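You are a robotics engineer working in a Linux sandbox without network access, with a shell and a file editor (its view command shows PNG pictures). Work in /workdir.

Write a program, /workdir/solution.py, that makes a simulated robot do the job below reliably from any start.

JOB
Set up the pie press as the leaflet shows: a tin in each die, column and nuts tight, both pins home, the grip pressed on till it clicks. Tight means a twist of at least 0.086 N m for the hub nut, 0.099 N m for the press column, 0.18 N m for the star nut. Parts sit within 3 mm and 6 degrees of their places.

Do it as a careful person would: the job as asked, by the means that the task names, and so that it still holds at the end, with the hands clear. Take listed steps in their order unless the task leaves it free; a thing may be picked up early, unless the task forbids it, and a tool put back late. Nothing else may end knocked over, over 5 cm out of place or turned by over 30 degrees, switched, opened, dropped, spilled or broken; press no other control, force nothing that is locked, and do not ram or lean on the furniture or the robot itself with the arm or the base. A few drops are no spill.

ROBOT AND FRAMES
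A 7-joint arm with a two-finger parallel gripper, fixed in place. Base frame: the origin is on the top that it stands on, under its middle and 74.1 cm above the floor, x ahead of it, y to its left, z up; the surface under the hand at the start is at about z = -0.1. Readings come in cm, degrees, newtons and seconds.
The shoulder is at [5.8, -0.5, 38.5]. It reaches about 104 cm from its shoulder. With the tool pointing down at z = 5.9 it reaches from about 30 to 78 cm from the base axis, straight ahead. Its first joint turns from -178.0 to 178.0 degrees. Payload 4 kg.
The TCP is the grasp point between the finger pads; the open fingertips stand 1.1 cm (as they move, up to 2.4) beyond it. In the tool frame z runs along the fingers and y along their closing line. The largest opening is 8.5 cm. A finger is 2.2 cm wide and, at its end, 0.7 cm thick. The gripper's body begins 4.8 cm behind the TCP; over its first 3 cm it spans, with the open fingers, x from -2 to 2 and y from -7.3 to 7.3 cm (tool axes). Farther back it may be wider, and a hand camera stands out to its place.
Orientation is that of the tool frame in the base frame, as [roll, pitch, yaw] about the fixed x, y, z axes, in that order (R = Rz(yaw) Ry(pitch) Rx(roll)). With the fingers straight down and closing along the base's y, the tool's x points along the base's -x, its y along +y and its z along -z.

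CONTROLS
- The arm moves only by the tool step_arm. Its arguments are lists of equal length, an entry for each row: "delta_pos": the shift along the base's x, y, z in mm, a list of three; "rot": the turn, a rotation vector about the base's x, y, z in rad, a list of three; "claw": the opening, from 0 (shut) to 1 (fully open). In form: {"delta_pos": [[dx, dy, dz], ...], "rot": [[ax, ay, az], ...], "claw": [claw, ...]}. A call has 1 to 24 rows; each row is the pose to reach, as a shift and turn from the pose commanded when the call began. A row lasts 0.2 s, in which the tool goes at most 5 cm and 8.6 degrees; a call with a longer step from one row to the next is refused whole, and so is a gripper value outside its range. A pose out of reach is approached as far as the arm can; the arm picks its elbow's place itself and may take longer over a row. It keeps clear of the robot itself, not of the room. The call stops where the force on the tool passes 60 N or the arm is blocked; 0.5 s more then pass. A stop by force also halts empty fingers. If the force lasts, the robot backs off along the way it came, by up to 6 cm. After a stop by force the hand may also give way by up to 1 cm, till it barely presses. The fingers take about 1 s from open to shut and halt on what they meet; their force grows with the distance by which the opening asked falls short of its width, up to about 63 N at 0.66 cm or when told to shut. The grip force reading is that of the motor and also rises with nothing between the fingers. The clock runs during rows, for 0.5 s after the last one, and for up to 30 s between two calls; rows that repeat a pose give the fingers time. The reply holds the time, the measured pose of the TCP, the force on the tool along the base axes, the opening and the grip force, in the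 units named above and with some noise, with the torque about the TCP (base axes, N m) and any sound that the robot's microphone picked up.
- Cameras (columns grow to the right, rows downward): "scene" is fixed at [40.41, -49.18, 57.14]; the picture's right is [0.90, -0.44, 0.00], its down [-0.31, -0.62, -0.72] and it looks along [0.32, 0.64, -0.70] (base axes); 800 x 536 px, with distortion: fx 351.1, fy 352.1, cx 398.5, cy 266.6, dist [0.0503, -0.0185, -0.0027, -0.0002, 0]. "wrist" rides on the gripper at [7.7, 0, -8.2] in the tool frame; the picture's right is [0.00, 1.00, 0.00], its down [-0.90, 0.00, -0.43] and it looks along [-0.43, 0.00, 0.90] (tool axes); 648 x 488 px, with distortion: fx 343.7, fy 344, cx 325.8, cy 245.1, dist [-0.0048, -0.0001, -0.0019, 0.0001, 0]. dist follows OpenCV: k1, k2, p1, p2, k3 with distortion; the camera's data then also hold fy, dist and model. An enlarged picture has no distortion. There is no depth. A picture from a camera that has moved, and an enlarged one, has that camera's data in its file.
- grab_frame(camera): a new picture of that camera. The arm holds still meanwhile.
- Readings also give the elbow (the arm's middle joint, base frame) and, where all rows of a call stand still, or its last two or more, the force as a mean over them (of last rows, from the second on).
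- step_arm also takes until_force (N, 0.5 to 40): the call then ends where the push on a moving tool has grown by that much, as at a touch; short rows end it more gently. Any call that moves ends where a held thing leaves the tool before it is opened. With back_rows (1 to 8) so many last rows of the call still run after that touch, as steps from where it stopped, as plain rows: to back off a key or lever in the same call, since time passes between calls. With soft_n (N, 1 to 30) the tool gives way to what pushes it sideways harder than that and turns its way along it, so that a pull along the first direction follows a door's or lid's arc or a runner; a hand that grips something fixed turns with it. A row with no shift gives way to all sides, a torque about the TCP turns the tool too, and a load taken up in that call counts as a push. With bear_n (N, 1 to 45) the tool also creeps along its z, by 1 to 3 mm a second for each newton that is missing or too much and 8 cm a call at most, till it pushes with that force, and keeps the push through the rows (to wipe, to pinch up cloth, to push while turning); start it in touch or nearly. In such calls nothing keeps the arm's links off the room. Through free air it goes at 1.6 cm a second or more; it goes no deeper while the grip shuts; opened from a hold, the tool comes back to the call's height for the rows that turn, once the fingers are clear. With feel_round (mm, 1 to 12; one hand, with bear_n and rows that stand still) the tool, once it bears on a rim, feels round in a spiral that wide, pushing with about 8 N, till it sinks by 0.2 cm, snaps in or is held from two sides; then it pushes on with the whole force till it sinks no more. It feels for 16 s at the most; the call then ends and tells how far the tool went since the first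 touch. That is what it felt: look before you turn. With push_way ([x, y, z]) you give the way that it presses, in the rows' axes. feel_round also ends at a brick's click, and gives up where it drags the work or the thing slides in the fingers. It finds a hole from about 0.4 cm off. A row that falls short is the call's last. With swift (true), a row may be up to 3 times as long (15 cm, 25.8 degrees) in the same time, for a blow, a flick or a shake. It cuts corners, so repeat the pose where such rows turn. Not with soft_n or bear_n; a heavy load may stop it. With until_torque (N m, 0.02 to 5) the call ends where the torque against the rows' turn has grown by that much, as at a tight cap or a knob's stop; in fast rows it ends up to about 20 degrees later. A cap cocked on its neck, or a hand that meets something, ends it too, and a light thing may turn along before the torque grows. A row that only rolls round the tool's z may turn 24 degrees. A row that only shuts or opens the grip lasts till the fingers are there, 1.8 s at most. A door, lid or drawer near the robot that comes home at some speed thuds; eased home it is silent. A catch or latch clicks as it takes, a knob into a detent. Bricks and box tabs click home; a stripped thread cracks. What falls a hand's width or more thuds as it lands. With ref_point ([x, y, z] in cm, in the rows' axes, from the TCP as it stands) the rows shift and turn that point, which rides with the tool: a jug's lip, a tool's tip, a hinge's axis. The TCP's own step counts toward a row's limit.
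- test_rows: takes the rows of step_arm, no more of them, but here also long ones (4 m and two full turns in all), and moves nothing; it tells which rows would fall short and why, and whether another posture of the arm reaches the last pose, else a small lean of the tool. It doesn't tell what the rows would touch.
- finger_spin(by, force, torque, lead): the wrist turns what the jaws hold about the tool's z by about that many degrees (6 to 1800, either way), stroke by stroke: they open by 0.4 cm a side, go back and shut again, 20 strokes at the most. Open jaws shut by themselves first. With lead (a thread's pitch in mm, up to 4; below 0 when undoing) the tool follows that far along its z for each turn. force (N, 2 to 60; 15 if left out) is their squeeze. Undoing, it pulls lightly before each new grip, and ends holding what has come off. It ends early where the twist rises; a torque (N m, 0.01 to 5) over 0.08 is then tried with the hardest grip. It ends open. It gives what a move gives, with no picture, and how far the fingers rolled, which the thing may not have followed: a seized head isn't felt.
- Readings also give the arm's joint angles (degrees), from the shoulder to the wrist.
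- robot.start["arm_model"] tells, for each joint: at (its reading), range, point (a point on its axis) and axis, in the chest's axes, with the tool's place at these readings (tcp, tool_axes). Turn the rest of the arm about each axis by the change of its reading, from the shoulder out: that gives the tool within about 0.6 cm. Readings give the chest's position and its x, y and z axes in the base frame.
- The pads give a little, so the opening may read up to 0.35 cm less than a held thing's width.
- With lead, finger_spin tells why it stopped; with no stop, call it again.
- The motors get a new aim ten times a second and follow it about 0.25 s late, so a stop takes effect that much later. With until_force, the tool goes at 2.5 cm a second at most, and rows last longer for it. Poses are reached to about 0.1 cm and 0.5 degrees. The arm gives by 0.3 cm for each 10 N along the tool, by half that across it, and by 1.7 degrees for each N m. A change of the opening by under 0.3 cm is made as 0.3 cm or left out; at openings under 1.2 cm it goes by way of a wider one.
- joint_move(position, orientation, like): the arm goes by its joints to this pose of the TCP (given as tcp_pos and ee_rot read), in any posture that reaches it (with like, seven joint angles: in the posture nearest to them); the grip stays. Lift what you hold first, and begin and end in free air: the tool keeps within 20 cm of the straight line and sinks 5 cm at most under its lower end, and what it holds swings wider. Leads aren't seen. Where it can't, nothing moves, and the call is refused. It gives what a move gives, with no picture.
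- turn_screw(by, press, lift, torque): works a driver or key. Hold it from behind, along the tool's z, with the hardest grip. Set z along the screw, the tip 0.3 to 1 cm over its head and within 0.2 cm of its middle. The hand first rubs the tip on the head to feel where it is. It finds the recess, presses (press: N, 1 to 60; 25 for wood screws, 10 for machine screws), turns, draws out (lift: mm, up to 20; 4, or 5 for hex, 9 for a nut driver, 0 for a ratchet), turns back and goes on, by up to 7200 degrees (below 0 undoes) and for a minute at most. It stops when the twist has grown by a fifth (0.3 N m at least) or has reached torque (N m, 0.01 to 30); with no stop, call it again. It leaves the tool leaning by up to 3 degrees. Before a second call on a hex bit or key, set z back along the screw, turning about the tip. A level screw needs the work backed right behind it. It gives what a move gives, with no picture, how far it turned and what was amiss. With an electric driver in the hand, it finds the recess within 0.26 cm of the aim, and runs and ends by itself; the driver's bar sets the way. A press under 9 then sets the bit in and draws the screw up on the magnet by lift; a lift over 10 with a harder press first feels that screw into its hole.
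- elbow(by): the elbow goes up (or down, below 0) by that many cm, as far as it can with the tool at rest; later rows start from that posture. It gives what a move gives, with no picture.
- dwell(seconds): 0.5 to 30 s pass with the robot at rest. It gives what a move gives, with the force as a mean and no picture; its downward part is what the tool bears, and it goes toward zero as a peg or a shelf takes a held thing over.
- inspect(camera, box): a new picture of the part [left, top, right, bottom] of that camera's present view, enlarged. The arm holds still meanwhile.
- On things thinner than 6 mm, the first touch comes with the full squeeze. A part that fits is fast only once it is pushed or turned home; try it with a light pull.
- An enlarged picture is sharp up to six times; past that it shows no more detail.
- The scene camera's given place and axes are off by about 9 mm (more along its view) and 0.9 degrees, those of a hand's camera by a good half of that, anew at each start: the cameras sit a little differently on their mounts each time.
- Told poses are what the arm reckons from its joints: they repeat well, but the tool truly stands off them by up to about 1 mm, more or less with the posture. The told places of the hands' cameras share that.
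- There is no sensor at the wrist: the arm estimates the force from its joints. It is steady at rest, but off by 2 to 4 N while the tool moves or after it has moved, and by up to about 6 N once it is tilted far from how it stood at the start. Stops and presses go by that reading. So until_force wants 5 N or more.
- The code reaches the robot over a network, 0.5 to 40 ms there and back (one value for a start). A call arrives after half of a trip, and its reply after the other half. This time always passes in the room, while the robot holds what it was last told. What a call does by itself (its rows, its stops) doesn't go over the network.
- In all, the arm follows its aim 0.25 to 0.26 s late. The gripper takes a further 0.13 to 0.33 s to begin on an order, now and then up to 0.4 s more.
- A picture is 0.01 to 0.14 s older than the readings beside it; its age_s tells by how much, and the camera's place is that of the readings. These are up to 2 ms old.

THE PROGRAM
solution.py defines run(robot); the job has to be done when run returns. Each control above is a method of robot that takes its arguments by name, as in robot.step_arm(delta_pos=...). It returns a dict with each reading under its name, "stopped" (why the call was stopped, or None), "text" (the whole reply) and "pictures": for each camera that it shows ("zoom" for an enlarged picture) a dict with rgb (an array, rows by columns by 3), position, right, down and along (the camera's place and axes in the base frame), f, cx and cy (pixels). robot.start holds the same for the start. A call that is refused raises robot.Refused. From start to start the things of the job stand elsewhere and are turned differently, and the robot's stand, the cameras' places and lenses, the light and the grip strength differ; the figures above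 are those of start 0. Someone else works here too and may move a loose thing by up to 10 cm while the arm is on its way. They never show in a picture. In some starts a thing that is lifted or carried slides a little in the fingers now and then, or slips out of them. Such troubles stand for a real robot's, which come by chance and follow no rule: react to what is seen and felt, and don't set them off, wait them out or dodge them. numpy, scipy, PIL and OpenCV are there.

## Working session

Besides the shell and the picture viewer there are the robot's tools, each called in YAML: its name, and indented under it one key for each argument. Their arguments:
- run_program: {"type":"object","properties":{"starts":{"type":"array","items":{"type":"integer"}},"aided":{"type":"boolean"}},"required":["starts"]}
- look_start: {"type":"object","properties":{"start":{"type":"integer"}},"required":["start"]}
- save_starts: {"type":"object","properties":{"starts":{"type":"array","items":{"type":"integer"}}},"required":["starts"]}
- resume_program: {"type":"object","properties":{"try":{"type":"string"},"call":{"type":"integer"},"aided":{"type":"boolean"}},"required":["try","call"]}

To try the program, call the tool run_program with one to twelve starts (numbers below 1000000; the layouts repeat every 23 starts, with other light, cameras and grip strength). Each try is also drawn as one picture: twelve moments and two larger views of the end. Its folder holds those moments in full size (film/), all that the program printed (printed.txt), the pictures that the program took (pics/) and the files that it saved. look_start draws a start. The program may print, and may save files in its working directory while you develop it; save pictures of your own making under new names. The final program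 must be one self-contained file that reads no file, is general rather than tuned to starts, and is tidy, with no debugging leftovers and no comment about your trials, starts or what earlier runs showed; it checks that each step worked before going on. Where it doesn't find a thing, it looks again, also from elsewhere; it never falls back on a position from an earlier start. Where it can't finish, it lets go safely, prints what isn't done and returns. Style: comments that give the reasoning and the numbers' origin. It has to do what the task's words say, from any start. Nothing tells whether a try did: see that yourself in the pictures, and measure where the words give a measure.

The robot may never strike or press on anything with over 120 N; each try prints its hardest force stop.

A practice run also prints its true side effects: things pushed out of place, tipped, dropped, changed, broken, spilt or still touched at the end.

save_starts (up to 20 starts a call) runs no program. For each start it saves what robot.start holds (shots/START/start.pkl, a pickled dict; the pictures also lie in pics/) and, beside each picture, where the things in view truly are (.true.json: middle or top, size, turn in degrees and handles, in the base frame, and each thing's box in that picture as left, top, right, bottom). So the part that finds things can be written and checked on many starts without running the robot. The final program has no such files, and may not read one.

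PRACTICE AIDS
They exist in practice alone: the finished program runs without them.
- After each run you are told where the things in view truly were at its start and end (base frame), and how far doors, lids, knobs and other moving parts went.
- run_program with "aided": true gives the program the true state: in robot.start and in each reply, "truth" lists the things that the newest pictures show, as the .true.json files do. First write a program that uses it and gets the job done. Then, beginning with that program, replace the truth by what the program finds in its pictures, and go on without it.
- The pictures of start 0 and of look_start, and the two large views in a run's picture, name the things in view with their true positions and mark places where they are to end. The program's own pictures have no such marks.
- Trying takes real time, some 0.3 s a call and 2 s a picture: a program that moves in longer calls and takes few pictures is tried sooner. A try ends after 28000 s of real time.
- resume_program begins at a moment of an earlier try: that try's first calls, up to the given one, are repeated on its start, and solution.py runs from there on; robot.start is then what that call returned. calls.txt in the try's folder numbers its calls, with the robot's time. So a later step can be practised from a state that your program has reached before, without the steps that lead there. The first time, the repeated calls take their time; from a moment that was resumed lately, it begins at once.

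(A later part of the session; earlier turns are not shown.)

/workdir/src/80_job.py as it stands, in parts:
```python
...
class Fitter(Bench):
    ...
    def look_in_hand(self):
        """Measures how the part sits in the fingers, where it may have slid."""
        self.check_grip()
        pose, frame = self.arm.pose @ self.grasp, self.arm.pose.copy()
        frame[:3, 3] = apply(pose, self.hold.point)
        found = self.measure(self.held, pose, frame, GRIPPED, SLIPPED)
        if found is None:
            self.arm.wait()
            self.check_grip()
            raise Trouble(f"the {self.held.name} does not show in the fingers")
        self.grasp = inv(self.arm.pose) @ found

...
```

```bash
cd /workdir && cat src/70_bench.py; cat dev/tail.py; cat dev/b.sh; cat tmp/a.py
```

```text
# ---------------------------------------------------------------------------
# Keeping track of the work.
# ---------------------------------------------------------------------------

BASE = PLATE + SPINDLE + STUD
PLATE_CORNERS = [(x, y, 0) for x in (-9.5, 9.5) for y in (-9.5, 14.5)]

SEEN = 0.45         # a model laid over clutter matches about a third of its edges, over its part most
CLEARLY = 0.06      # a freer fit always matches a little better; it has to gain this much to be believed
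PATCH = 12.0        # side of the square that is searched for a missing part in one picture

ROUGHLY = Leeway((2, 2, 1, 0.6, 0.6, 4), (1.6, 1.6, 1.0), 0.4, [a * Z for a in (-2, 0, 2)])
SHOVED = Leeway((2, 2, 0, 0, 0, 4), (3, 3, 0), 0.3, grid((0, 0, 8), 2))
STANDING = Leeway((0.5, 0.5, 0, 0, 0, 2), (0.45, 0.45, 0), 0.15)
SEATED = Leeway((0.08, 0.08, 0.02, 0.1, 0.1, 1.5), (0.1, 0.1, 0), 0.1)
ASKEW = Leeway((0.5, 0.5, 0.3, 5, 5, 8), (0.6, 0.6, 0.6), 0.2, grid((8, 8, 0), 8))
# These are in tool axes: the pads centre a part, and mostly it only slides and swivels between them.
GRIPPED = Leeway((0.05, 0.03, 0.02, 0.1, 0.3, 0.1), (0.1, 0, 0), 0.1)
SLIPPED = Leeway((0.6, 0.04, 0.6, 0.5, 10, 0.5), (1.2, 0, 1.5), 0.15, grid((0, 24, 0), 4))
TWISTED = Leeway((0.6, 0.3, 0.6, 10, 10, 15), (0.6, 0.3, 0.6), 0.15, grid((10, 10, 20), 10))


class Bench:
    """Knows where the press and the parts are, looks for them and moves the hand among them."""

    def __init__(self, robot):
        self.arm = Arm(robot)
        self.eye = Eye(robot, self.arm)
        self.board, self.bodies = None, {}      # the board's frame is the press frame as first found
        self.fixed_to_press = ["plate", "spindle", "stud"]
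        self.held = self.grasp = None           # the part in the fingers, and its pose in the tool frame
        self.hold = None                        # how it is pinched
        self.plate_seen = None                  # the plate's pose as it last showed from the rest pose

    @property
    def press(self):
        return self.bodies["plate"].pose

    def room(self, *without):
        # The leaflet's stand begins 3 to 14 cm behind the board, and behind any part that has fallen there.
        rear = max(BOARD_HIGH[1], *(body.points(inv(self.board) @ body.pose)[:, 1].max()
                                    for body in self.bodies.values())) + 3
        return Room(self.board, rear, [body for body in self.bodies.values() if body not in (self.held, *without)])

    def loose_near(self, part, pose, reach):
        """The other parts not yet fitted that come within reach of a part at a pose, the nearest first."""
        gaps = {body: box_distances(body.points(inv(pose) @ body.pose), part.box.low, part.box.high).min()
                for name, body in self.bodies.items()
                if isinstance(body, Part) and body is not part and name not in self.fixed_to_press}
        return [other for other in sorted(gaps, key=gaps.get) if gaps[other] < reach]

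    def screens(self, body, point):
        """Shapes and poses of what may hide a body at a point from the hand camera."""
        near = [(other.shape, other.pose) for other in self.bodies.values()
                if other not in (body, self.held) and norm(other.middle() - point) < 12 + other.radius]
        if self.held not in (None, body):
            near.append((self.held.shape, self.arm.pose @ self.grasp))
        return near

    def load(self):
        """What moves with the tool, as pairs of a pose in its frame and boxes."""
        hand = [(np.eye(4), limits(hand_shape(self.arm.width)))]
        return hand + [(self.grasp, limits([self.held.box]))] if self.held else hand

    def travel(self, goal):
        """Takes the hand, with what it holds, to a pose by a clear way."""
        for _ in range(3):
            pace = 2.0 if self.held else 3.4
            stopped = self.arm.glide(*self.room().route(self.arm.aim, goal, self.load(), pace), pace=pace + 1.5)
            self.check_grip()
            if norm(place(self.arm.pose) - place(goal)) < 0.2 and norm(turn_between(self.arm.pose, goal)) < 1:
                return
            if stopped and "force" in stopped:
                break
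            if "at its end" in self.arm.reply["text"] and norm(place(self.arm.pose) - place(goal)) > 0.2:
                self.arm.rest()
        raise Trouble(f"the hand did not arrive ({stopped})")

    def check_grip(self):
        """Fingers that have lost their part go on to the opening asked, which takes them a moment."""
        if not self.held:
            return
        if self.arm.width < self.hold.width - 0.3 or "left the tool" in (self.arm.reply["stopped"] or ""):
            self.arm.wait()
        if self.arm.width < self.arm.claw * FULL_OPENING + 0.1:
            part, self.held = self.held, None
            part.lost_at = self.arm.pose @ self.grasp
            raise Trouble(f"the {part.name} is not in the fingers")

    def find_plate(self):
        """The press frame to about 1 cm, from the first of several pictures that shows the plate."""
        for camera, pose in (("wrist", REST), ("wrist", tool_pose((48, 0, 37), -25)),
                             ("wrist", tool_pose((63, 0, 37), 180)), ("scene", tool_pose((35, 25, 37), -90))):
            self.arm.glide(pose)
            view = self.eye.picture(camera)
            found = [locate(view, BASE, guess, [], guess, ROUGHLY) for guess in plate_candidates(view)]
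            press, quality = max(found, key=lambda result: result[1], default=(None, 0))
            if quality > SEEN:
                return level(press)
        raise Trouble("the base plate is not to be seen")

    def survey(self):
        """Measures the press frame together with the hand camera's true mount. The fits leave under
        1 mm of play, far less than the told mount is off. Pictures from all round tell the two
        apart, since an error of the mount turns with the hand and the plate does not."""
        self.arm.rest()
        press = self.find_plate()
        middle = apply(press, np.mean(PLATE_CORNERS, 0))
        views, corners = [], []
        for yaw, lean in ((-45, 18), (-80, -15), (-160, 0), (-200, -25), (-270, 15), (-300, -5)):
            self.arm.glide(self.eye.viewpoint(middle, 36, bearing(middle) + yaw, lean))
            view = self.eye.look_at(apply(press, PLATE_CORNERS), 2)
            found, quality = locate(view, BASE, press, [], press, ROUGHLY)
            if quality > 0.6:
                views.append(view)
                corners.append(view.pixels(apply(inv(view.pose) @ found, PLATE_CORNERS)))
        if len(views) < 4:
            raise Trouble("the base plate does not show clearly enough")

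        # The unknowns: the mount (6), the press frame (4) and the arm's own error at each picture (3).
        def poses(k):
            return lambda x: (shift(x[10 + 3 * k:13 + 3 * k]) @ views[k].told @ shift(x[:3]) @ turn(x[3:6]),
                              shift(x[6:9]) @ press @ turn(x[9] * Z))

        def misfit(x):
            pairs = [poses(k)(x) for k in range(len(views))]
            pixels = [view.pixels(apply(inv(camera) @ plate, PLATE_CORNERS))
                      for view, (camera, plate) in zip(views, pairs)]
            return np.r_[x / spread, np.subtract(pixels, corners).ravel()]

        spread = np.r_[[0.6] * 6, [3.0] * 4, [0.035] * 3 * len(views)]
        x = fit_edges([(view, BASE, [], poses(k)) for k, view in enumerate(views)],
                      least_squares(misfit, 0 * spread).x, spread, (0.15, 0.08, 0.04, 0.04))
        self.eye.mount = shift(x[:3]) @ turn(x[3:6])
        self.board = poses(0)(x)[1]
        self.bodies = lay_out(self.board)

    def viewpoints(self, target, distance):
        """Up to three tool poses that look at a point from different sides, with nothing in between."""
        room, load = self.room(), self.load()
        poses = [self.eye.viewpoint(target, distance + more, bearing(target) + yaw, lean)
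                 for yaw in range(-300, -20, 30) for lean in range(-60, 61, 15) for more in (0, 7)]
        cameras = np.array([place(pose @ self.eye.on_tool) for pose in poses])
        near, screens = target + grid((2, 2, 0), 2), self.screens(None, target)
        costs = vec(*[room.cost(pose, [self.arm.width]) for pose in poses])
        for k in np.flatnonzero(costs < np.inf):
            ray = cameras[k] - target
            costs[k] += norm(ray) / 5 + 8 * hidden_by(screens, near + 3 * unit(ray), cameras[k]).mean()
            if room.least_gap(poses[k], load, 3.0) < 3.0:
                costs[k] = np.inf
        return [poses[k] for k in best_apart(1 / (1 + costs), cameras, 3, 0.45 * distance)]

    def withdraw(self):
        """Goes to the rest pose. The plate stands loose on the board, and a sideways push may have
        shifted the whole press; seen from one and the same posture, a shift of 1.5 mm shows."""
        with suppress(Trouble):
            self.travel(REST)
        self.arm.rest()
        self.arm.wait()
        plate = self.bodies["plate"]
        found, quality = locate(self.eye.look_at(plate.points(), 3), PLATE, plate.pose,
                                self.screens(plate, plate.middle()), plate.pose, SHOVED)
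        if quality < SEEN:
            raise Trouble("the base plate is not where it was")
        if self.plate_seen is None:
            self.plate_seen = found
        if abs(plate.points(found) - plate.points(self.plate_seen)).max() > 0.15:
            change, self.plate_seen = found @ inv(self.plate_seen), found
            for name in self.fixed_to_press:
                self.bodies[name].pose = change @ self.bodies[name].pose

    def measure(self, part, pose, frame, *leeways):
        """Fits a part near a pose in a new picture; None if it isn't there. One picture shows depth
        poorly, so each wider leeway has to give a clearly better match than those before it."""
        view = self.eye.look_at(part.points(pose), 1.0)
        others = self.screens(part, part.middle(pose))
        best, to_beat = None, SEEN
        for leeway in leeways:
            found, quality = locate(view, part.shape, pose, others, frame, leeway)
            if quality > to_beat:
                best, to_beat = found, quality
            # The lever is seen edge on, where a wrong height and slope can match better by chance.
            to_beat += CLEARLY * (2.5 if part.shape is LEVER else 1)
            if to_beat > 0.88:      # hardly any fit matches better than that
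                break
        return best

    def sight(self, part, likely=STANDING):
        """Looks closely at a part where it was last known, and tells whether it is there."""
        found = self.measure(part, part.pose, shift(part.middle()), likely, ASKEW)
        part.pose, part.lost_at = (part.pose, part.pose) if found is None else (found, None)
        return found is not None

    def visit(self, part):
        """Goes to look at a part, from up to three sides, and searches for it if it is gone. Tells
        whether it is still where it was."""
        known = part.pose
        for viewpoint in self.viewpoints(part.middle(), 16 + part.radius):
            self.travel(viewpoint)
            there = self.sight(part) and part.sits_at(known)
            part.pose = known
            if there:
                return True
        part.lost_at = known
        self.search(part)
        return part.sits_at(known)

    def candidates(self, part, view, spot, leaning):
        """Poses near a spot at which a picture may show the part, the likeliest first. Every attitude
        is tried at every place, at the height where the part would rest there."""
        room, step = self.room(part), float(np.clip(part.radius / 10, 0.28, 0.5))
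        spots, guesses, scores = spot + grid((PATCH / 2 + 1, PATCH / 2 + 1, 0), step), [], []
        for twin in self.bodies.values():
            if twin.shape is part.shape and twin is not part and twin.lost_at is None:
                spots = spots[np.linalg.norm((spots - twin.middle())[:, :2], axis=1) > 1.5]
        for attitude in part.resting(8) + (part.leaning(12) if leaning else []):
            places = room.settled(part.points(attitude), spots)
            middle = np.median(places, 0)
            score = view.scan(part.shape, shift(middle) @ attitude, [], places - middle, step)
            for k in best_apart(score, places, 3, 1.5):
                guesses.append(shift(places[k]) @ attitude)
                scores.append(score[k])
        marks = np.array([np.r_[part.middle(pose), 3 * pose[:3, 2], 3 * pose[:3, 1] * (part.repeat == 360)]
                          for pose in guesses])
        guesses = [guesses[k] for k in best_apart(scores, marks, 24, 1.0)]
        guesses += [pose for pose in (part.pose, part.lost_at, part.seat) if pose is not None]
        found = [self.refine(part, [view], guess, step) for guess in guesses]
        return [pose for pose, quality in sorted(found, key=lambda pair: -pair[1]) if quality > SEEN]

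    def refine(self, part, views, pose, slack):
        """Fits a part, free in all directions, to pictures. Returns its pose and its mean match."""
        frame, others = shift(part.middle(pose)), self.screens(part, part.middle(pose))
        terms = [(view, part.shape, others, lambda x, view=view: (view.pose, nudged(pose, frame, x))) for view in views]
        found = nudged(pose, frame, fit_edges(terms, np.zeros(6), (1, 1, 1, 15, 15, 15), np.geomspace(slack, 0.02, 6)))
        if any(twin.shape is part.shape and twin is not part and twin.lost_at is None
               and norm(twin.middle() - part.middle(found)) < 1 for twin in self.bodies.values()):
            return found, 0.0
        return found, np.mean([view.match(part.shape, found, others) for view in views])

    def cross_check(self, part, view, pose):
        """Looks at a candidate from another side, which also fixes its depth. Returns its pose or None."""
        middle = part.middle(pose)
        ray = unit(place(view.pose) - middle)
        self.travel(min(self.viewpoints(middle, 18 + part.radius), default=REST,
                        key=lambda tool: unit(place(tool @ self.eye.on_tool) - middle) @ ray))
        second = self.eye.look_at(part.points(pose), 1.5)
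        pose, _ = locate(second, part.shape, pose, self.screens(part, middle), shift(middle) @ turn(swing(Z, ray)),
                         Leeway((0.1, 0.1, 1.5, 0, 0, 0), (0, 0, 2.4), 0.2))
        pose, quality = self.refine(part, [view, second], pose, 0.15)
        if quality < SEEN + CLEARLY:
            return None
        # A thin part can only be pinched if its height is exact, and what it lies flat on tells that best.
        if not part.repeat:
            pose = pose @ turn(heading(pose[2, :3]) * Z)
        for up in part.ups:
            flat = turn_about(part.middle(pose), swing(pose[:3, :3] @ up, Z)) @ pose
            flat = shift(self.room(part).settled(part.points(flat), np.zeros((1, 3)))[0]) @ flat
            if abs(part.points(flat) - part.points(pose)).max() < NEARLY:
                return flat
        return pose

    def search(self, part):
        """If a part is missing, finds it, patch by patch outward from where it was lost. Near there
        it may lean on something or be hidden from one side; farther off it has rolled."""
        if part.lost_at is None:
            return
        last = part.middle(part.lost_at)
        spots = last + grid((4 * PATCH, 4 * PATCH, 0), PATCH)
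        spots[:, 2] = self.press[2, 3]
        spots = spots[box_distances(apply(inv(self.board), spots), BOARD_LOW, BOARD_HIGH + 10 * Y) < 8]
        if part.seat is not None:
            spots = np.vstack([spots, part.middle(part.seat)])
        away = np.linalg.norm((spots - last)[:, :2], axis=1) / PATCH
        looks = sorted((away[k] + 1.5 * side, k, side) for k in range(len(spots)) for side in range(3))
        for _, k, side in looks[:45]:
            with suppress(Trouble):
                for viewpoint in self.viewpoints(spots[k], 22 + part.radius)[side:side + 1]:
                    self.travel(viewpoint)
                    view = self.eye.look_at([spots[k]], 0.7 * PATCH + part.radius)
                    for pose in self.candidates(part, view, spots[k], leaning=away[k] < 1.5)[:1]:
                        found = self.cross_check(part, view, pose)
                        if found is not None:
                            part.pose, part.lost_at = found, None
                            return
        raise Trouble(f"the {part.name} is not to be found")

# ======================= development tail (not part of the final program) =======================
import copy,pickle,time,functools,os,traceback
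np.set_printoptions(precision=2,suppress=True,linewidth=250)
log=functools.partial(print,file=open('log.txt','w',buffering=1))
J=[None]; NP=[0]; T0=time.time(); DEPTH=[0]
def six(P): return np.r_[place(P),turn_between(np.eye(4),P)]
def name_of(shape): return next((k.lower() for k,v in globals().items() if v is shape and k.isupper()),'?')
def dump(view,tag,items,extra={}):
    NP[0]+=1; im=np.uint8(view.image)
    for (sh,P,oth),col in zip(items,[(255,0,255),(0,255,0),(0,255,255)]*9):
        p,n,w=view.outline(sh,P,oth,8)
        for q in view.pixels(apply(inv(view.pose)@P,p)): cv2.circle(im,(int(q[0]*8),int(q[1]*8)),9,col,-1,cv2.LINE_AA,3)
    v=copy.copy(view); v.image=cv2.imencode('.jpg',np.uint8(v.image),[cv2.IMWRITE_JPEG_QUALITY,97,cv2.IMWRITE_JPEG_SAMPLING_FACTOR,cv2.IMWRITE_JPEG_SAMPLING_FACTOR_444])[1]; v.smooth=v.maps=None; v.hand=(J[0].arm.width,v.hand[1])
    tag=f'{NP[0]:03d}_{tag.replace(" ","")}'
    pickle.dump((v.__dict__,[P for _,P,_ in items],dict(state(),truth=J[0].arm.robot.truth,**extra)),open(f'v{tag}.pkl','wb')); cv2.imwrite(f'o{tag}.jpg',im[...,::-1],[cv2.IMWRITE_JPEG_QUALITY,80])
    return NP[0]
def state():
    j=J[0]
    return dict(board=j.board,mount=j.eye.mount,on_tool=j.eye.on_tool,poses={n:b.pose for n,b in j.bodies.items()},fixed=list(j.fixed_to_press),held=j.held and j.held.name,grasp=j.grasp,tool=j.arm.pose,plate_seen=j.plate_seen,marks={n:(b.lost_at,b.seat) for n,b in j.bodies.items() if isinstance(b,Part)})
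def truth(part,pose):
    j=J[0]; c=part.middle(pose); key=part.name.rstrip(' 1234')
    t=[t for t in j.arm.robot.truth if t['name'].endswith(key)]
    if not t: return ''
    t=min(t,key=lambda t:norm(t['centre']-c)); return f"T{(t['centre']-c)@j.board[:3,:3]} tilt {t['tilt']} yaw {t['yaw']}"
SKIP=('t','force','width','grasp_force','mean force','torque','text','truth','pictures','tcp_pos','ee_rot','elbow','chest position','chest axes','joint angles',"joints allow a turn about the tool's z of",'arm_model','stops so far')
class Spy:
    def __init__(s,robot):
        s.r=robot; s.start=robot.start; s.Refused=robot.Refused; s.last={}; s.n=FIRST; s.truth=[]; s.note(robot.start,'start',{})
    def note(s,r,name,k):
        odd={k:(v[:130] if isinstance(v,str) else v) for k,v in r.items() if v is not None and k not in SKIP and not k.startswith('stopped in') and 'times; it has' not in k}
        if 'until_force' in k and 'changed' in str(r['stopped']): odd.pop('stopped')
        if odd or name in('joint_move','elbow'): log('  !call',s.n,name,odd,r.get('joint angles'),r.get('elbow'))
        if r.get('pictures'): s.truth=r.get('truth',[])
        j=J[0]
        for t in r.get('truth',[]) if r.get('pictures') else []:
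            old=s.last.setdefault(t['name'],[]); c=vec(*t['centre'])
            if j and j.bodies and old and min(norm(c-o) for o in old)>.4 and min(norm(c-(b.middle(j.arm.pose@j.grasp) if b is j.held else b.middle())) for b in j.bodies.values() if t['name'].endswith(b.name.rstrip(' 1234')) or b.name=='plate')>.4:
                log('  !moved',s.n,t['name'],apply(inv(j.board),c),t['tilt'],t['yaw'])
            old.append(c)
    def __getattr__(s,name):
        def f(**k):
            r=getattr(s.r,name)(**k); s.n+=1; s.note(r,name,k); return r
        return f
def wrap_method(cls,name):
    def deco(g):
        f=getattr(cls,name); setattr(cls,name,lambda s,*a,**k:g(lambda:f(s,*a,**k),s,*a,**k))
    return deco
LOC=[]; _locate=locate
def locate(view,shape,pose,others,frame,leeway):
    P,q=_locate(view,shape,pose,others,frame,leeway); LOC.append((view,shape,P,others,q,six(inv(frame)@P@inv(pose)@frame))); del LOC[:-12]; return P,q
@wrap_method(Bench,'measure')
def _(f,s,part,pose,frame,likely,*a):
    del LOC[:]; P=f(); tag='h' if part is s.held else 's'
    n=dump(LOC[0][0],tag+part.name,[l[1:4] for l in LOC]+[(part.shape,pose,LOC[0][3])]*(P is None))
    wide=P is None or P is not LOC[0][2]
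    log(f' {tag}{n}',part.name,[round(l[4],2) for l in LOC],LOC[0][5],*(['WIDE' if P is not None else 'NONE',next((l for l in LOC if l[2] is P),LOC[-1])[5]] if wide else []),truth(part,pose if P is None else P)); return P
@wrap_method(Bench,'survey')
def _(f,s):
    f(); log('survey',[round(l[4],2) for l in LOC],six(s.board),six(s.eye.mount))
def rel(s,part,P): return f"{apply(inv(s.board),part.middle(P))} ax{P[:3,2]@s.board[:3,:3]}"
@wrap_method(Bench,'search')
def _(f,s,part):
    if part.lost_at is None: return
    log('SEARCH',part.name,'call',s.arm.robot.n,'lost',rel(s,part,part.lost_at)); f(); log(' FOUND',part.name,rel(s,part,part.pose),truth(part,part.pose))
REF=[]
@wrap_method(Bench,'refine')
def _(f,s,part,views,*a):
    P,q=f(); REF.append((views[-1],P,q)); return P,q
@wrap_method(Bench,'candidates')
def _(f,s,part,view,spot,**k):
    del REF[:]; t=time.process_time(); g=f(); n=dump(view,'g'+part.name,[(part.shape,P,[]) for P in g[:2]],dict(spot=spot,**k))
    log(f'  g{n}',apply(inv(s.board),spot),np.sort([r[2] for r in REF])[::-1][:4],*([rel(s,part,g[0]),truth(part,g[0])] if g else []),'cpu',round(time.process_time()-t)); return g
@wrap_method(Bench,'cross_check')
def _(f,s,part,*a):
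    del REF[:]; P=f(); v,Q,q=REF[-1]; log(f"  x{dump(v,'x'+part.name,[(part.shape,Q,[])])}",round(q,2),truth(part,Q),'' if P is None or norm(turn_between(P,Q))<1e-6 else 'snapped'); return P
@wrap_method(Bench,'withdraw')
def _(f,s):
    old=s.plate_seen; f(); l=LOC[-1]
    if old is not None: log(' plate',round(l[4],2),six(inv(old)@l[2])[[0,1,5]],'' if old is s.plate_seen else f"NOTE shifted {dump(l[0],'plate',[l[1:4]])}")
    name=s.fixed_to_press[-1]; save(name if name not in SAVED else f'c{s.arm.robot.n+1}'); SAVED.add(name)
    if name==UNTIL: raise Enough()
SAVED=set()
@wrap_method(Fitter,'take')
def _(f,s,part,tr):
    l,t=lean_and_twist(part.pose@tr.tool); log('take',part.name,'hold',part.holds.index(tr.hold),'lean',round(norm(l)),'twist',round(t),'cost',round(float(tr.cost),1),'load',round(shoulder_load(part.pose@tr.tool,part.mass),2),'call',s.arm.robot.n); return f()
@wrap_method(Fitter,'drag_out')
def _(f,s,part):
    log('NOTE drag',part.name,rel(s,part,part.pose),'call',s.arm.robot.n); return f()
@wrap_method(Assembly,'sight_head')
def _(f,s):
    f(); log('  head at',six(inv(s.press)@s.bodies['head'].pose),'board yaw',round(heading(s.press[:3,0]),1))
@wrap_method(Fitter,'move_over')
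def _(f,s,part,tr):
    log('NOTE move over',part.name,rel(s,part,part.pose),'->',rel(s,part,tr.end)); return f()
@wrap_method(Fitter,'lift')
def _(f,s):
    r=s.arm.reply; log(' gripped',r['width'],r['grasp_force'],r['force'],np.int32(r['joint angles'])); f()
@wrap_method(Fitter,'push')
def _(f,s,goal,*a):
    f0=vec(*s.arm.reply['force']); out=f(); r=s.arm.reply; log(' push',*a,apply(inv(goal),place(s.arm.pose@s.grasp)),'STOP' if r['stopped'] else '','dF',(r['force']-f0)@goal[:3,:3],r['width'],r['grasp_force'],'call',s.arm.robot.n); return out
VIEW=[None]
@wrap_method(Eye,'picture')
def _(f,s,*a):
    VIEW[0]=f(); return VIEW[0]
@wrap_method(Assembly,'offer')
def _(f,s,goal,depth,guides):
    g=f(); d=g@inv(goal); n=dump(VIEW[0],'f'+s.held.name,[(b.shape,d@b.pose,s.screens(b,place(g))) for b in map(s.bodies.get,guides)]) if guides else ''
    log(f' offer{n}',apply(inv(goal),place(g)),np.int32(s.arm.reply['joint angles'])); return g
@wrap_method(Fitter,'let_go')
def _(f,s):
    log('LET GO call',s.arm.robot.n); return f()
class Enough(Exception): pass
def save(tag):
    j=J[0]; j.arm.follow([j.arm.aim]); tag=tag.replace(' ','')
    log('=== state',tag,'call',j.arm.robot.n,'t',j.arm.reply['t'],'real',round(time.time()-T0))
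    pickle.dump((state(),{c:dict(p,rgb=p['rgb'].shape) for c,p in j.arm.robot.start['pictures'].items()}),open(f'state_{tag}.pkl','wb'))
def restore(j,st):
    j.board,j.eye.mount,j.eye.on_tool,j.fixed_to_press=st['board'],st['mount'],st['on_tool'],list(st['fixed']); j.bodies=lay_out(j.board)
    for n,p in st['poses'].items():
        if n in j.bodies: j.bodies[n].pose=p
    j.plate_seen=st.get('plate_seen')
    for n,m in st.get('marks',{}).items(): j.bodies[n].lost_at,j.bodies[n].seat=m
_print=print
def print(*a): _print(*a); log('PRINT',*a)
_run=run; _init=Bench.__init__
def __init(s,robot): _init(s,robot); J[0]=s
Bench.__init__=__init
def run(robot):
    robot=Spy(robot)
    if RESUME:
        st,pics=pickle.load(open(RESUME,'rb')); robot.start['pictures']={c:dict(p,rgb=np.zeros(p['rgb'],np.uint8)) for c,p in pics.items()}
        Bench.survey=lambda s:(restore(s,st),globals().get('prepare',lambda j:0)(s))
    else:
        sv=Bench.survey; Bench.survey=lambda s:(sv(s),save('survey'),globals().get('prepare',lambda j:0)(s))
    try: _run(robot)
    except Enough: pass
    except Exception: log(traceback.format_exc()); raise
    log('END real',round(time.time()-T0))
#!/bin/bash
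# b.sh [UNTIL] [RUN STATE] ; env X=extra python file.  Builds solution.py with the dev tail; prints the call to resume from.
cd /workdir; R=None; F=0
if [ -n "$2" ]; then d=$(ls -d runs/$2*|head -1); R="'/workdir/$d/state_$3.pkl'"; F=$(grep "=== state $3 " $d/log.txt | awk '{print $5}'); echo resume $d call $F; grep "=== state $3 " $d/log.txt; awk -v f=$F '$1>=f-1&&$1<=f+1' $d/calls.txt; fi
(cat src/*.py dev/tail.py; echo "RESUME=$R; FIRST=$F; UNTIL='${1:-end}'"; [ -n "$X" ] && cat $X) > solution.py
python3 -m py_compile solution.py
exec(open('/workdir/dev/lib.py').read())
_l=locate; Q=[]
def locate(*a):
    r=_l(*a); Q.append(round(r[1],2)); return r
for pat in('026_start114/v081*','026_start121/v107*'):
    v,P,j=load_view(pat); j.hold=j.held.holds[0]; j.check_grip=lambda:0; g=j.grasp; t=time.time(); del Q[:]
    j.look_in_hand(); print(pat,Q,six(j.grasp@inv(g)),time.time()-t)
for d in sorted(glob.glob('/workdir/runs/026*')):
    o=[]
    for f in sorted(glob.glob(d+'/v*fpivotpin*'))[:1]+sorted(glob.glob(d+'/v*spivotpin*'))[1:2]+sorted(glob.glob(d+'/v*slever*'))[-1:]:
        v,P,j=load_view(f[14:]); del Q[:]; T={t['name']:t for t in j.st['truth']}; h=j.bodies['head']; p0=h.pose
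        try: j.sight_head()
        except Trouble: pass
        o.append(f"{Q} {six(inv(p0)@h.pose)[:3]} {six(inv(j.press)@h.pose)[5]:.1f}/{T.get('press head',dict(yaw=0))['yaw']-heading(j.press[:3,0]):.1f}")
    print(d[-3:],' | '.join(o))
```

```bash
cd /workdir && sed -i 's/frame, GRIPPED, SLIPPED)/frame, GRIPPED, SLIPPED, TWISTED)/' src/80_job.py && grep -n TWISTED src/*.py && cat dev/lib.py && time python3 tmp/a.py
```

```text
src/70_bench.py:22:TWISTED = Leeway((0.6, 0.3, 0.6, 10, 10, 15), (0.6, 0.3, 0.6), 0.15, grid((10, 10, 20), 10))
src/80_job.py:116:        found = self.measure(self.held, pose, frame, GRIPPED, SLIPPED, TWISTED)
import glob,pickle,json,sys,os,time
os.chdir('/workdir/tmp')
exec(''.join(open(f).read() for f in sorted(glob.glob('/workdir/src/*.py'))))
np.set_printoptions(precision=2,suppress=True,linewidth=200)
def six(P): return np.r_[place(P),turn_between(np.eye(4),P)]
def press_of(k):
    t=json.load(open(f'/workdir/shots/{k}/pics/000_scene.true.json'))['things']
    g={x['name']:vec(*x['centre']) for x in t}
    a,b=g['turntable'],g['press punch']; yaw=heading(b-a)-heading(vec(71.5,-1.5))
    return shift(b[0],b[1],b[2]-4.8-BOARD)@turn(yaw*Z)@shift(-39,-4,0)
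class Fake:
    def __init__(s,k=1): s.start=pickle.load(open(f'/workdir/shots/{k}/start.pkl','rb'))
def job_of(k):
    j=Assembly(Fake(k)); j.board=press_of(k); j.bodies=lay_out(j.board); return j
def load_view(pattern):
    d,poses,st=pickle.load(open(sorted(glob.glob('/workdir/runs/'+pattern))[0],'rb'))
    v=View.__new__(View); v.__dict__=d; v.image=np.float32(cv2.imdecode(v.image,1)); v.smooth=cv2.GaussianBlur(v.image,(0,0),1.0); v.maps={}
    j=Assembly(Fake()); j.arm.width=v.hand[0]; j.arm.pose=j.arm.aim=st['tool']; v.hand=(hand_shape(v.hand[0]),v.hand[1])
    j.board,j.eye.mount,j.eye.on_tool,j.fixed_to_press=st['board'],st['mount'],st['on_tool'],list(st['fixed']); j.bodies=lay_out(j.board)
    for n,p in st['poses'].items():
        if n in j.bodies: j.bodies[n].pose=p
    for n,m in st.get('marks',{}).items(): j.bodies[n].lost_at,j.bodies[n].seat=m
    j.st=st; j.held=j.bodies.get(st['held']); j.grasp=st['grasp']; j.eye.look_at=lambda *a:v
    return v,poses,j
def overlay(v,items):
    im=np.uint8(v.image)
    for (sh,P,oth),col in zip(items,[(255,0,255),(0,255,0),(0,255,255)]*9):
        p,n,w=v.outline(sh,P,oth,5)
        for q in v.pixels(apply(inv(v.pose)@P,p)): cv2.circle(im,(int(q[0]*8),int(q[1]*8)),7,col,-1,cv2.LINE_AA,3)
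    return im[...,::-1]
026_start114/v081* [0.31, 0.3, 0.71] [-0.11  0.21 -0.16  9.29 -0.59 -0.54] 1.4795949459075928
026_start121/v107* [0.37, 0.4, 0.77] [-0.02  0.03 -0.03  1.06 -0.06 12.91] 0.974097728729248
112 [0.59] [-0.01  0.02 -0.02] 1.1/1.8 | [0.56] [-0.02  0.01  0.01] -0.7/-0.2 | [0.72] [ 0.01  0.05 -0.05] -0.7/-0.2
113 [0.6] [-0.06 -0.04  0.02] 0.8/1.1 | [0.61] [-0.02 -0.03  0.03] -1.0/-0.9 | [0.75] [ 0.01 -0.04 -0.1 ] -0.7/-0.9
114 [0.56] [-0.01 -0.03 -0.01] 0.1/0.3 | [0.52] [ 0.03 -0.   -0.  ] -1.5/-1.7 | [0.67] [ 0.02  0.02 -0.11] -1.3/-1.7
115 [0.58] [-0.02 -0.01  0.04] 0.2/0.5 | [0.53] [-0.06 -0.02 -0.  ] -1.7/-1.5 | [0.7] [ 0.01  0.05 -0.07] -1.6/-1.5
116 [0.51] [-0.09 -0.01  0.04] 1.6/0.9 | [0.55] [0.01 0.01 0.03] -2.5/-2.1 | [0.66] [-0.01  0.05 -0.11] 0.8/0.9
117 [0.59] [ 0.03 -0.01  0.03] 0.1/-0.6 | [0.57] [0.04 0.01 0.03] -1.4/-1.6 | [0.69] [ 0.03  0.01 -0.07] -1.2/-1.6
118 [0.58] [ 0.01  0.01 -0.01] -0.6/-1.2 | [0.68] [-0.01  0.   -0.06] -6.3/-6.2
119 [0.66] [-0.04  0.05 -0.02] 1.4/1.3 | [0.63] [0.   0.09 0.1 ] -0.5/-0.7 | [0.68] [ 0.    0.03 -0.08] -0.2/-0.7
120 [0.5] [ 0.   -0.05 -0.09] 0.9/0.6 | [0.58] [ 0.06 -0.01  0.04] -1.9/-1.4 | [0.71] [ 0.03  0.   -0.09] -1.5/-1.4
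121 [0.62] [-0.02 -0.01  0.05] 0.3/-0.0 | [0.63] [-0.01 -0.    0.04] -1.2/-1.0 | [0.74] [ 0.02  0.02 -0.09] -0.9/-1.0
122 [0.73] [-0.02 -0.02  0.02] -0.0/-0.6
123 [0.56] [0.01 0.01 0.  ] 1.0/0.6 | [0.57] [-0.01  0.    0.01] -1.0/-1.4 | [0.7] [-0.01  0.04 -0.09] -0.8/-1.4
real	0m28.098s
user	0m47.147s
sys	0m0.274s
```

```bash
cd /workdir && cat dev/p3.py dev/sim.py dev/ev.py; (nohup python3 dev/p3.py 1 4 > tmp/p3_1.txt 2>&1 &)
```

```text
# planning for fallen parts: p3.py LAYOUT N [names]
exec(open('/workdir/dev/sim.py').read())
k,N=int(sys.argv[1]),int(sys.argv[2]); only=sys.argv[3:]
rng=np.random.default_rng(k); j=sim_job(k)
for name,fit in j.steps():
    part=j.bodies[name]; poses={n:b.pose for n,b in j.bodies.items()}; home=part.pose
    fit(part); seat=part.pose; j.withdraw()
    if (not only and name not in('die 2','die 4','tin 2','tin 4')) or name.replace(' ','') in only:
      for up in part.ups:
        for i in range(N):
            for n,b in j.bodies.items(): b.pose=poses[n]
            room=j.room(part)
            for _ in range(500):
                att=part.centred(turn(rng.uniform(0,360)*Z)@turn(swing(up+1e-9*X,Z))); s=rng.uniform()
                spot=s*place(home)+(1-s)*place(seat)+rng.normal(0,4,3)
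                P=shift(room.settled(part.points(att),spot[None])[0])@att; pts=part.points(P)
                if np.ptp(room.relief[room.cells(pts)])<.05: break
            part.pose=P; j.out=[]; t=time.time(); j.held=j.hold=None; j.arm.sounds=''; j.arm.rest()
            try: j.pick(part,part.seat,{'sleeve':1.9,'washer':.85}.get(name,.65*name.startswith('tin'))); r='ok  '
            except Trouble as e: r='FAIL '+str(e)
            print(r,name,'up',up,apply(inv(j.board),part.middle(P)),'ax',P[:3,2]@j.board[:3,:3],round(time.time()-t),'s',' | '.join(o.replace(name+':','') for o in j.out),flush=True)
    for n,b in j.bodies.items(): b.pose=poses[n]
    part.pose=seat; j.held=j.hold=None; j.fixed_to_press.append(name); j.arm.rest()
# kinematic stand-in for the robot, with perfect sight: exercises planning only
exec(open('/workdir/dev/lib.py').read())
class Kin(Fake):
    class Refused(Exception): pass
    def __init__(s,k):
        super().__init__(k); s.P=REST.copy(); s.w=8.5; s.t=0; s.rows=[]
    def rep(s,**k): return dict(dict(tcp_pos=place(s.P),ee_rot=Rotation.from_matrix(s.P[:3,:3]).as_euler('xyz',degrees=True),width=s.w,stopped=None,text='',heard='snap',elbow=[0,0,0],force=[0,0,0]),**k)
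    def step_arm(s,delta_pos,rot,claw,**o):
        P0=s.P
        for d,r in zip(delta_pos,rot):
            P=shift(np.array(d)/10)@turn_about(place(P0),np.degrees(r))@P0
            assert norm(place(P)-place(s.P))<5.01 and norm(turn_between(s.P,P))<8.6,'long row'
            s.P=P; s.rows.append(P); s.t+=.2
        s.t+=.5; s.w=claw[-1]*8.5; return s.rep()
    def joint_move(s,position,orientation,like):
        s.P=shift(position); s.P[:3,:3]=Rotation.from_euler('xyz',orientation,degrees=True).as_matrix(); return s.rep()
    def finger_spin(s,**k): return s.rep(stopped='torque asked')
def sim_job(k):
    j=Assembly(Kin(k)); j.board=press_of(k); j.bodies=lay_out(j.board); j.arm.rest()
    j.check_grip=lambda:0; j.measure=lambda part,pose,*a:pose
    def wd():
        try: j.travel(REST)
        except Trouble as e: j.out.append('(rest: %s)'%e)
        j.arm.rest()
    j.withdraw=wd
    off=j.offer; j.offer=lambda g,d,gs:off(g,d,[])
    tk=j.take; j.out=[]
    def take(part,tr):
        l,t=lean_and_twist(part.pose@tr.tool); l2,_=lean_and_twist(tr.end@tr.tool); j.out.append(f'{part.name}:h{part.holds.index(tr.hold)} l{norm(l):.0f}>{norm(l2):.0f} t{t:.0f} c{tr.cost:.0f}'); return tk(part,tr)
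    j.take=take
    def search(part):
        if part.lost_at is not None:
            j.out.append('drag'); part.pose=shift(j.room(part).settled(part.points(part.lost_at),np.zeros((1,3)))[0])@part.lost_at; part.lost_at=None
    j.search=search
    return j
# events in the logs of a batch:  ev.py RUN [stop-pattern]
import sys,glob,re
for d in sorted(glob.glob(f'/workdir/runs/{sys.argv[1]}*')):
    try: L=[re.sub(' +',' ',l.rstrip()).replace('[ ','[') for l in open(d+'/log.txt')]
    except OSError: continue
    print('##',d.split('/')[-1],L[-1][:60]); pushes=0; part=''
    for l in L:
        if len(sys.argv)>2 and sys.argv[2] in l: break
        if l.startswith('take'): pushes=0; part=l
        if l.startswith(' push'): pushes+=1
        if l.startswith('===') and pushes>(2 if 'lever' in l or 'grip' in l else 1): print(' pushes',pushes,l[10:])
        show=any(k in l for k in('PRINT','SEARCH','FOUND','!moved','NONE','Error','NOTE')) or ('!call' in l and not any(k in l for k in('joint_move {}','elbow {}',"spin {'fingers",'torque asked',"'snap'}")))
        m=re.search(r'WIDE \[(.*?)\]',l)
        if m:
            v=[abs(float(x)) for x in m[1].split()]; show|=max(v[:3])>.22 or max(v[3:5])>2.5
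        m=re.search(r'^ [hs]\d.* T\[(.*?)\]',l)
        if m: show|=max(abs(float(x)) for x in m[1].split())>.2
        if show: print(l.replace("'stopped': 'stopped in ","").replace('; the commanded pose is now the measured one','').replace('out of reach, approached as far as the arm can','OOR').replace(' (1 is at the shoulder)','')[:190])
```

```bash
cd /workdir && dev/b.sh && cp -r src old/src_027 && wc -l solution.py
```

```text
1989 solution.py
```

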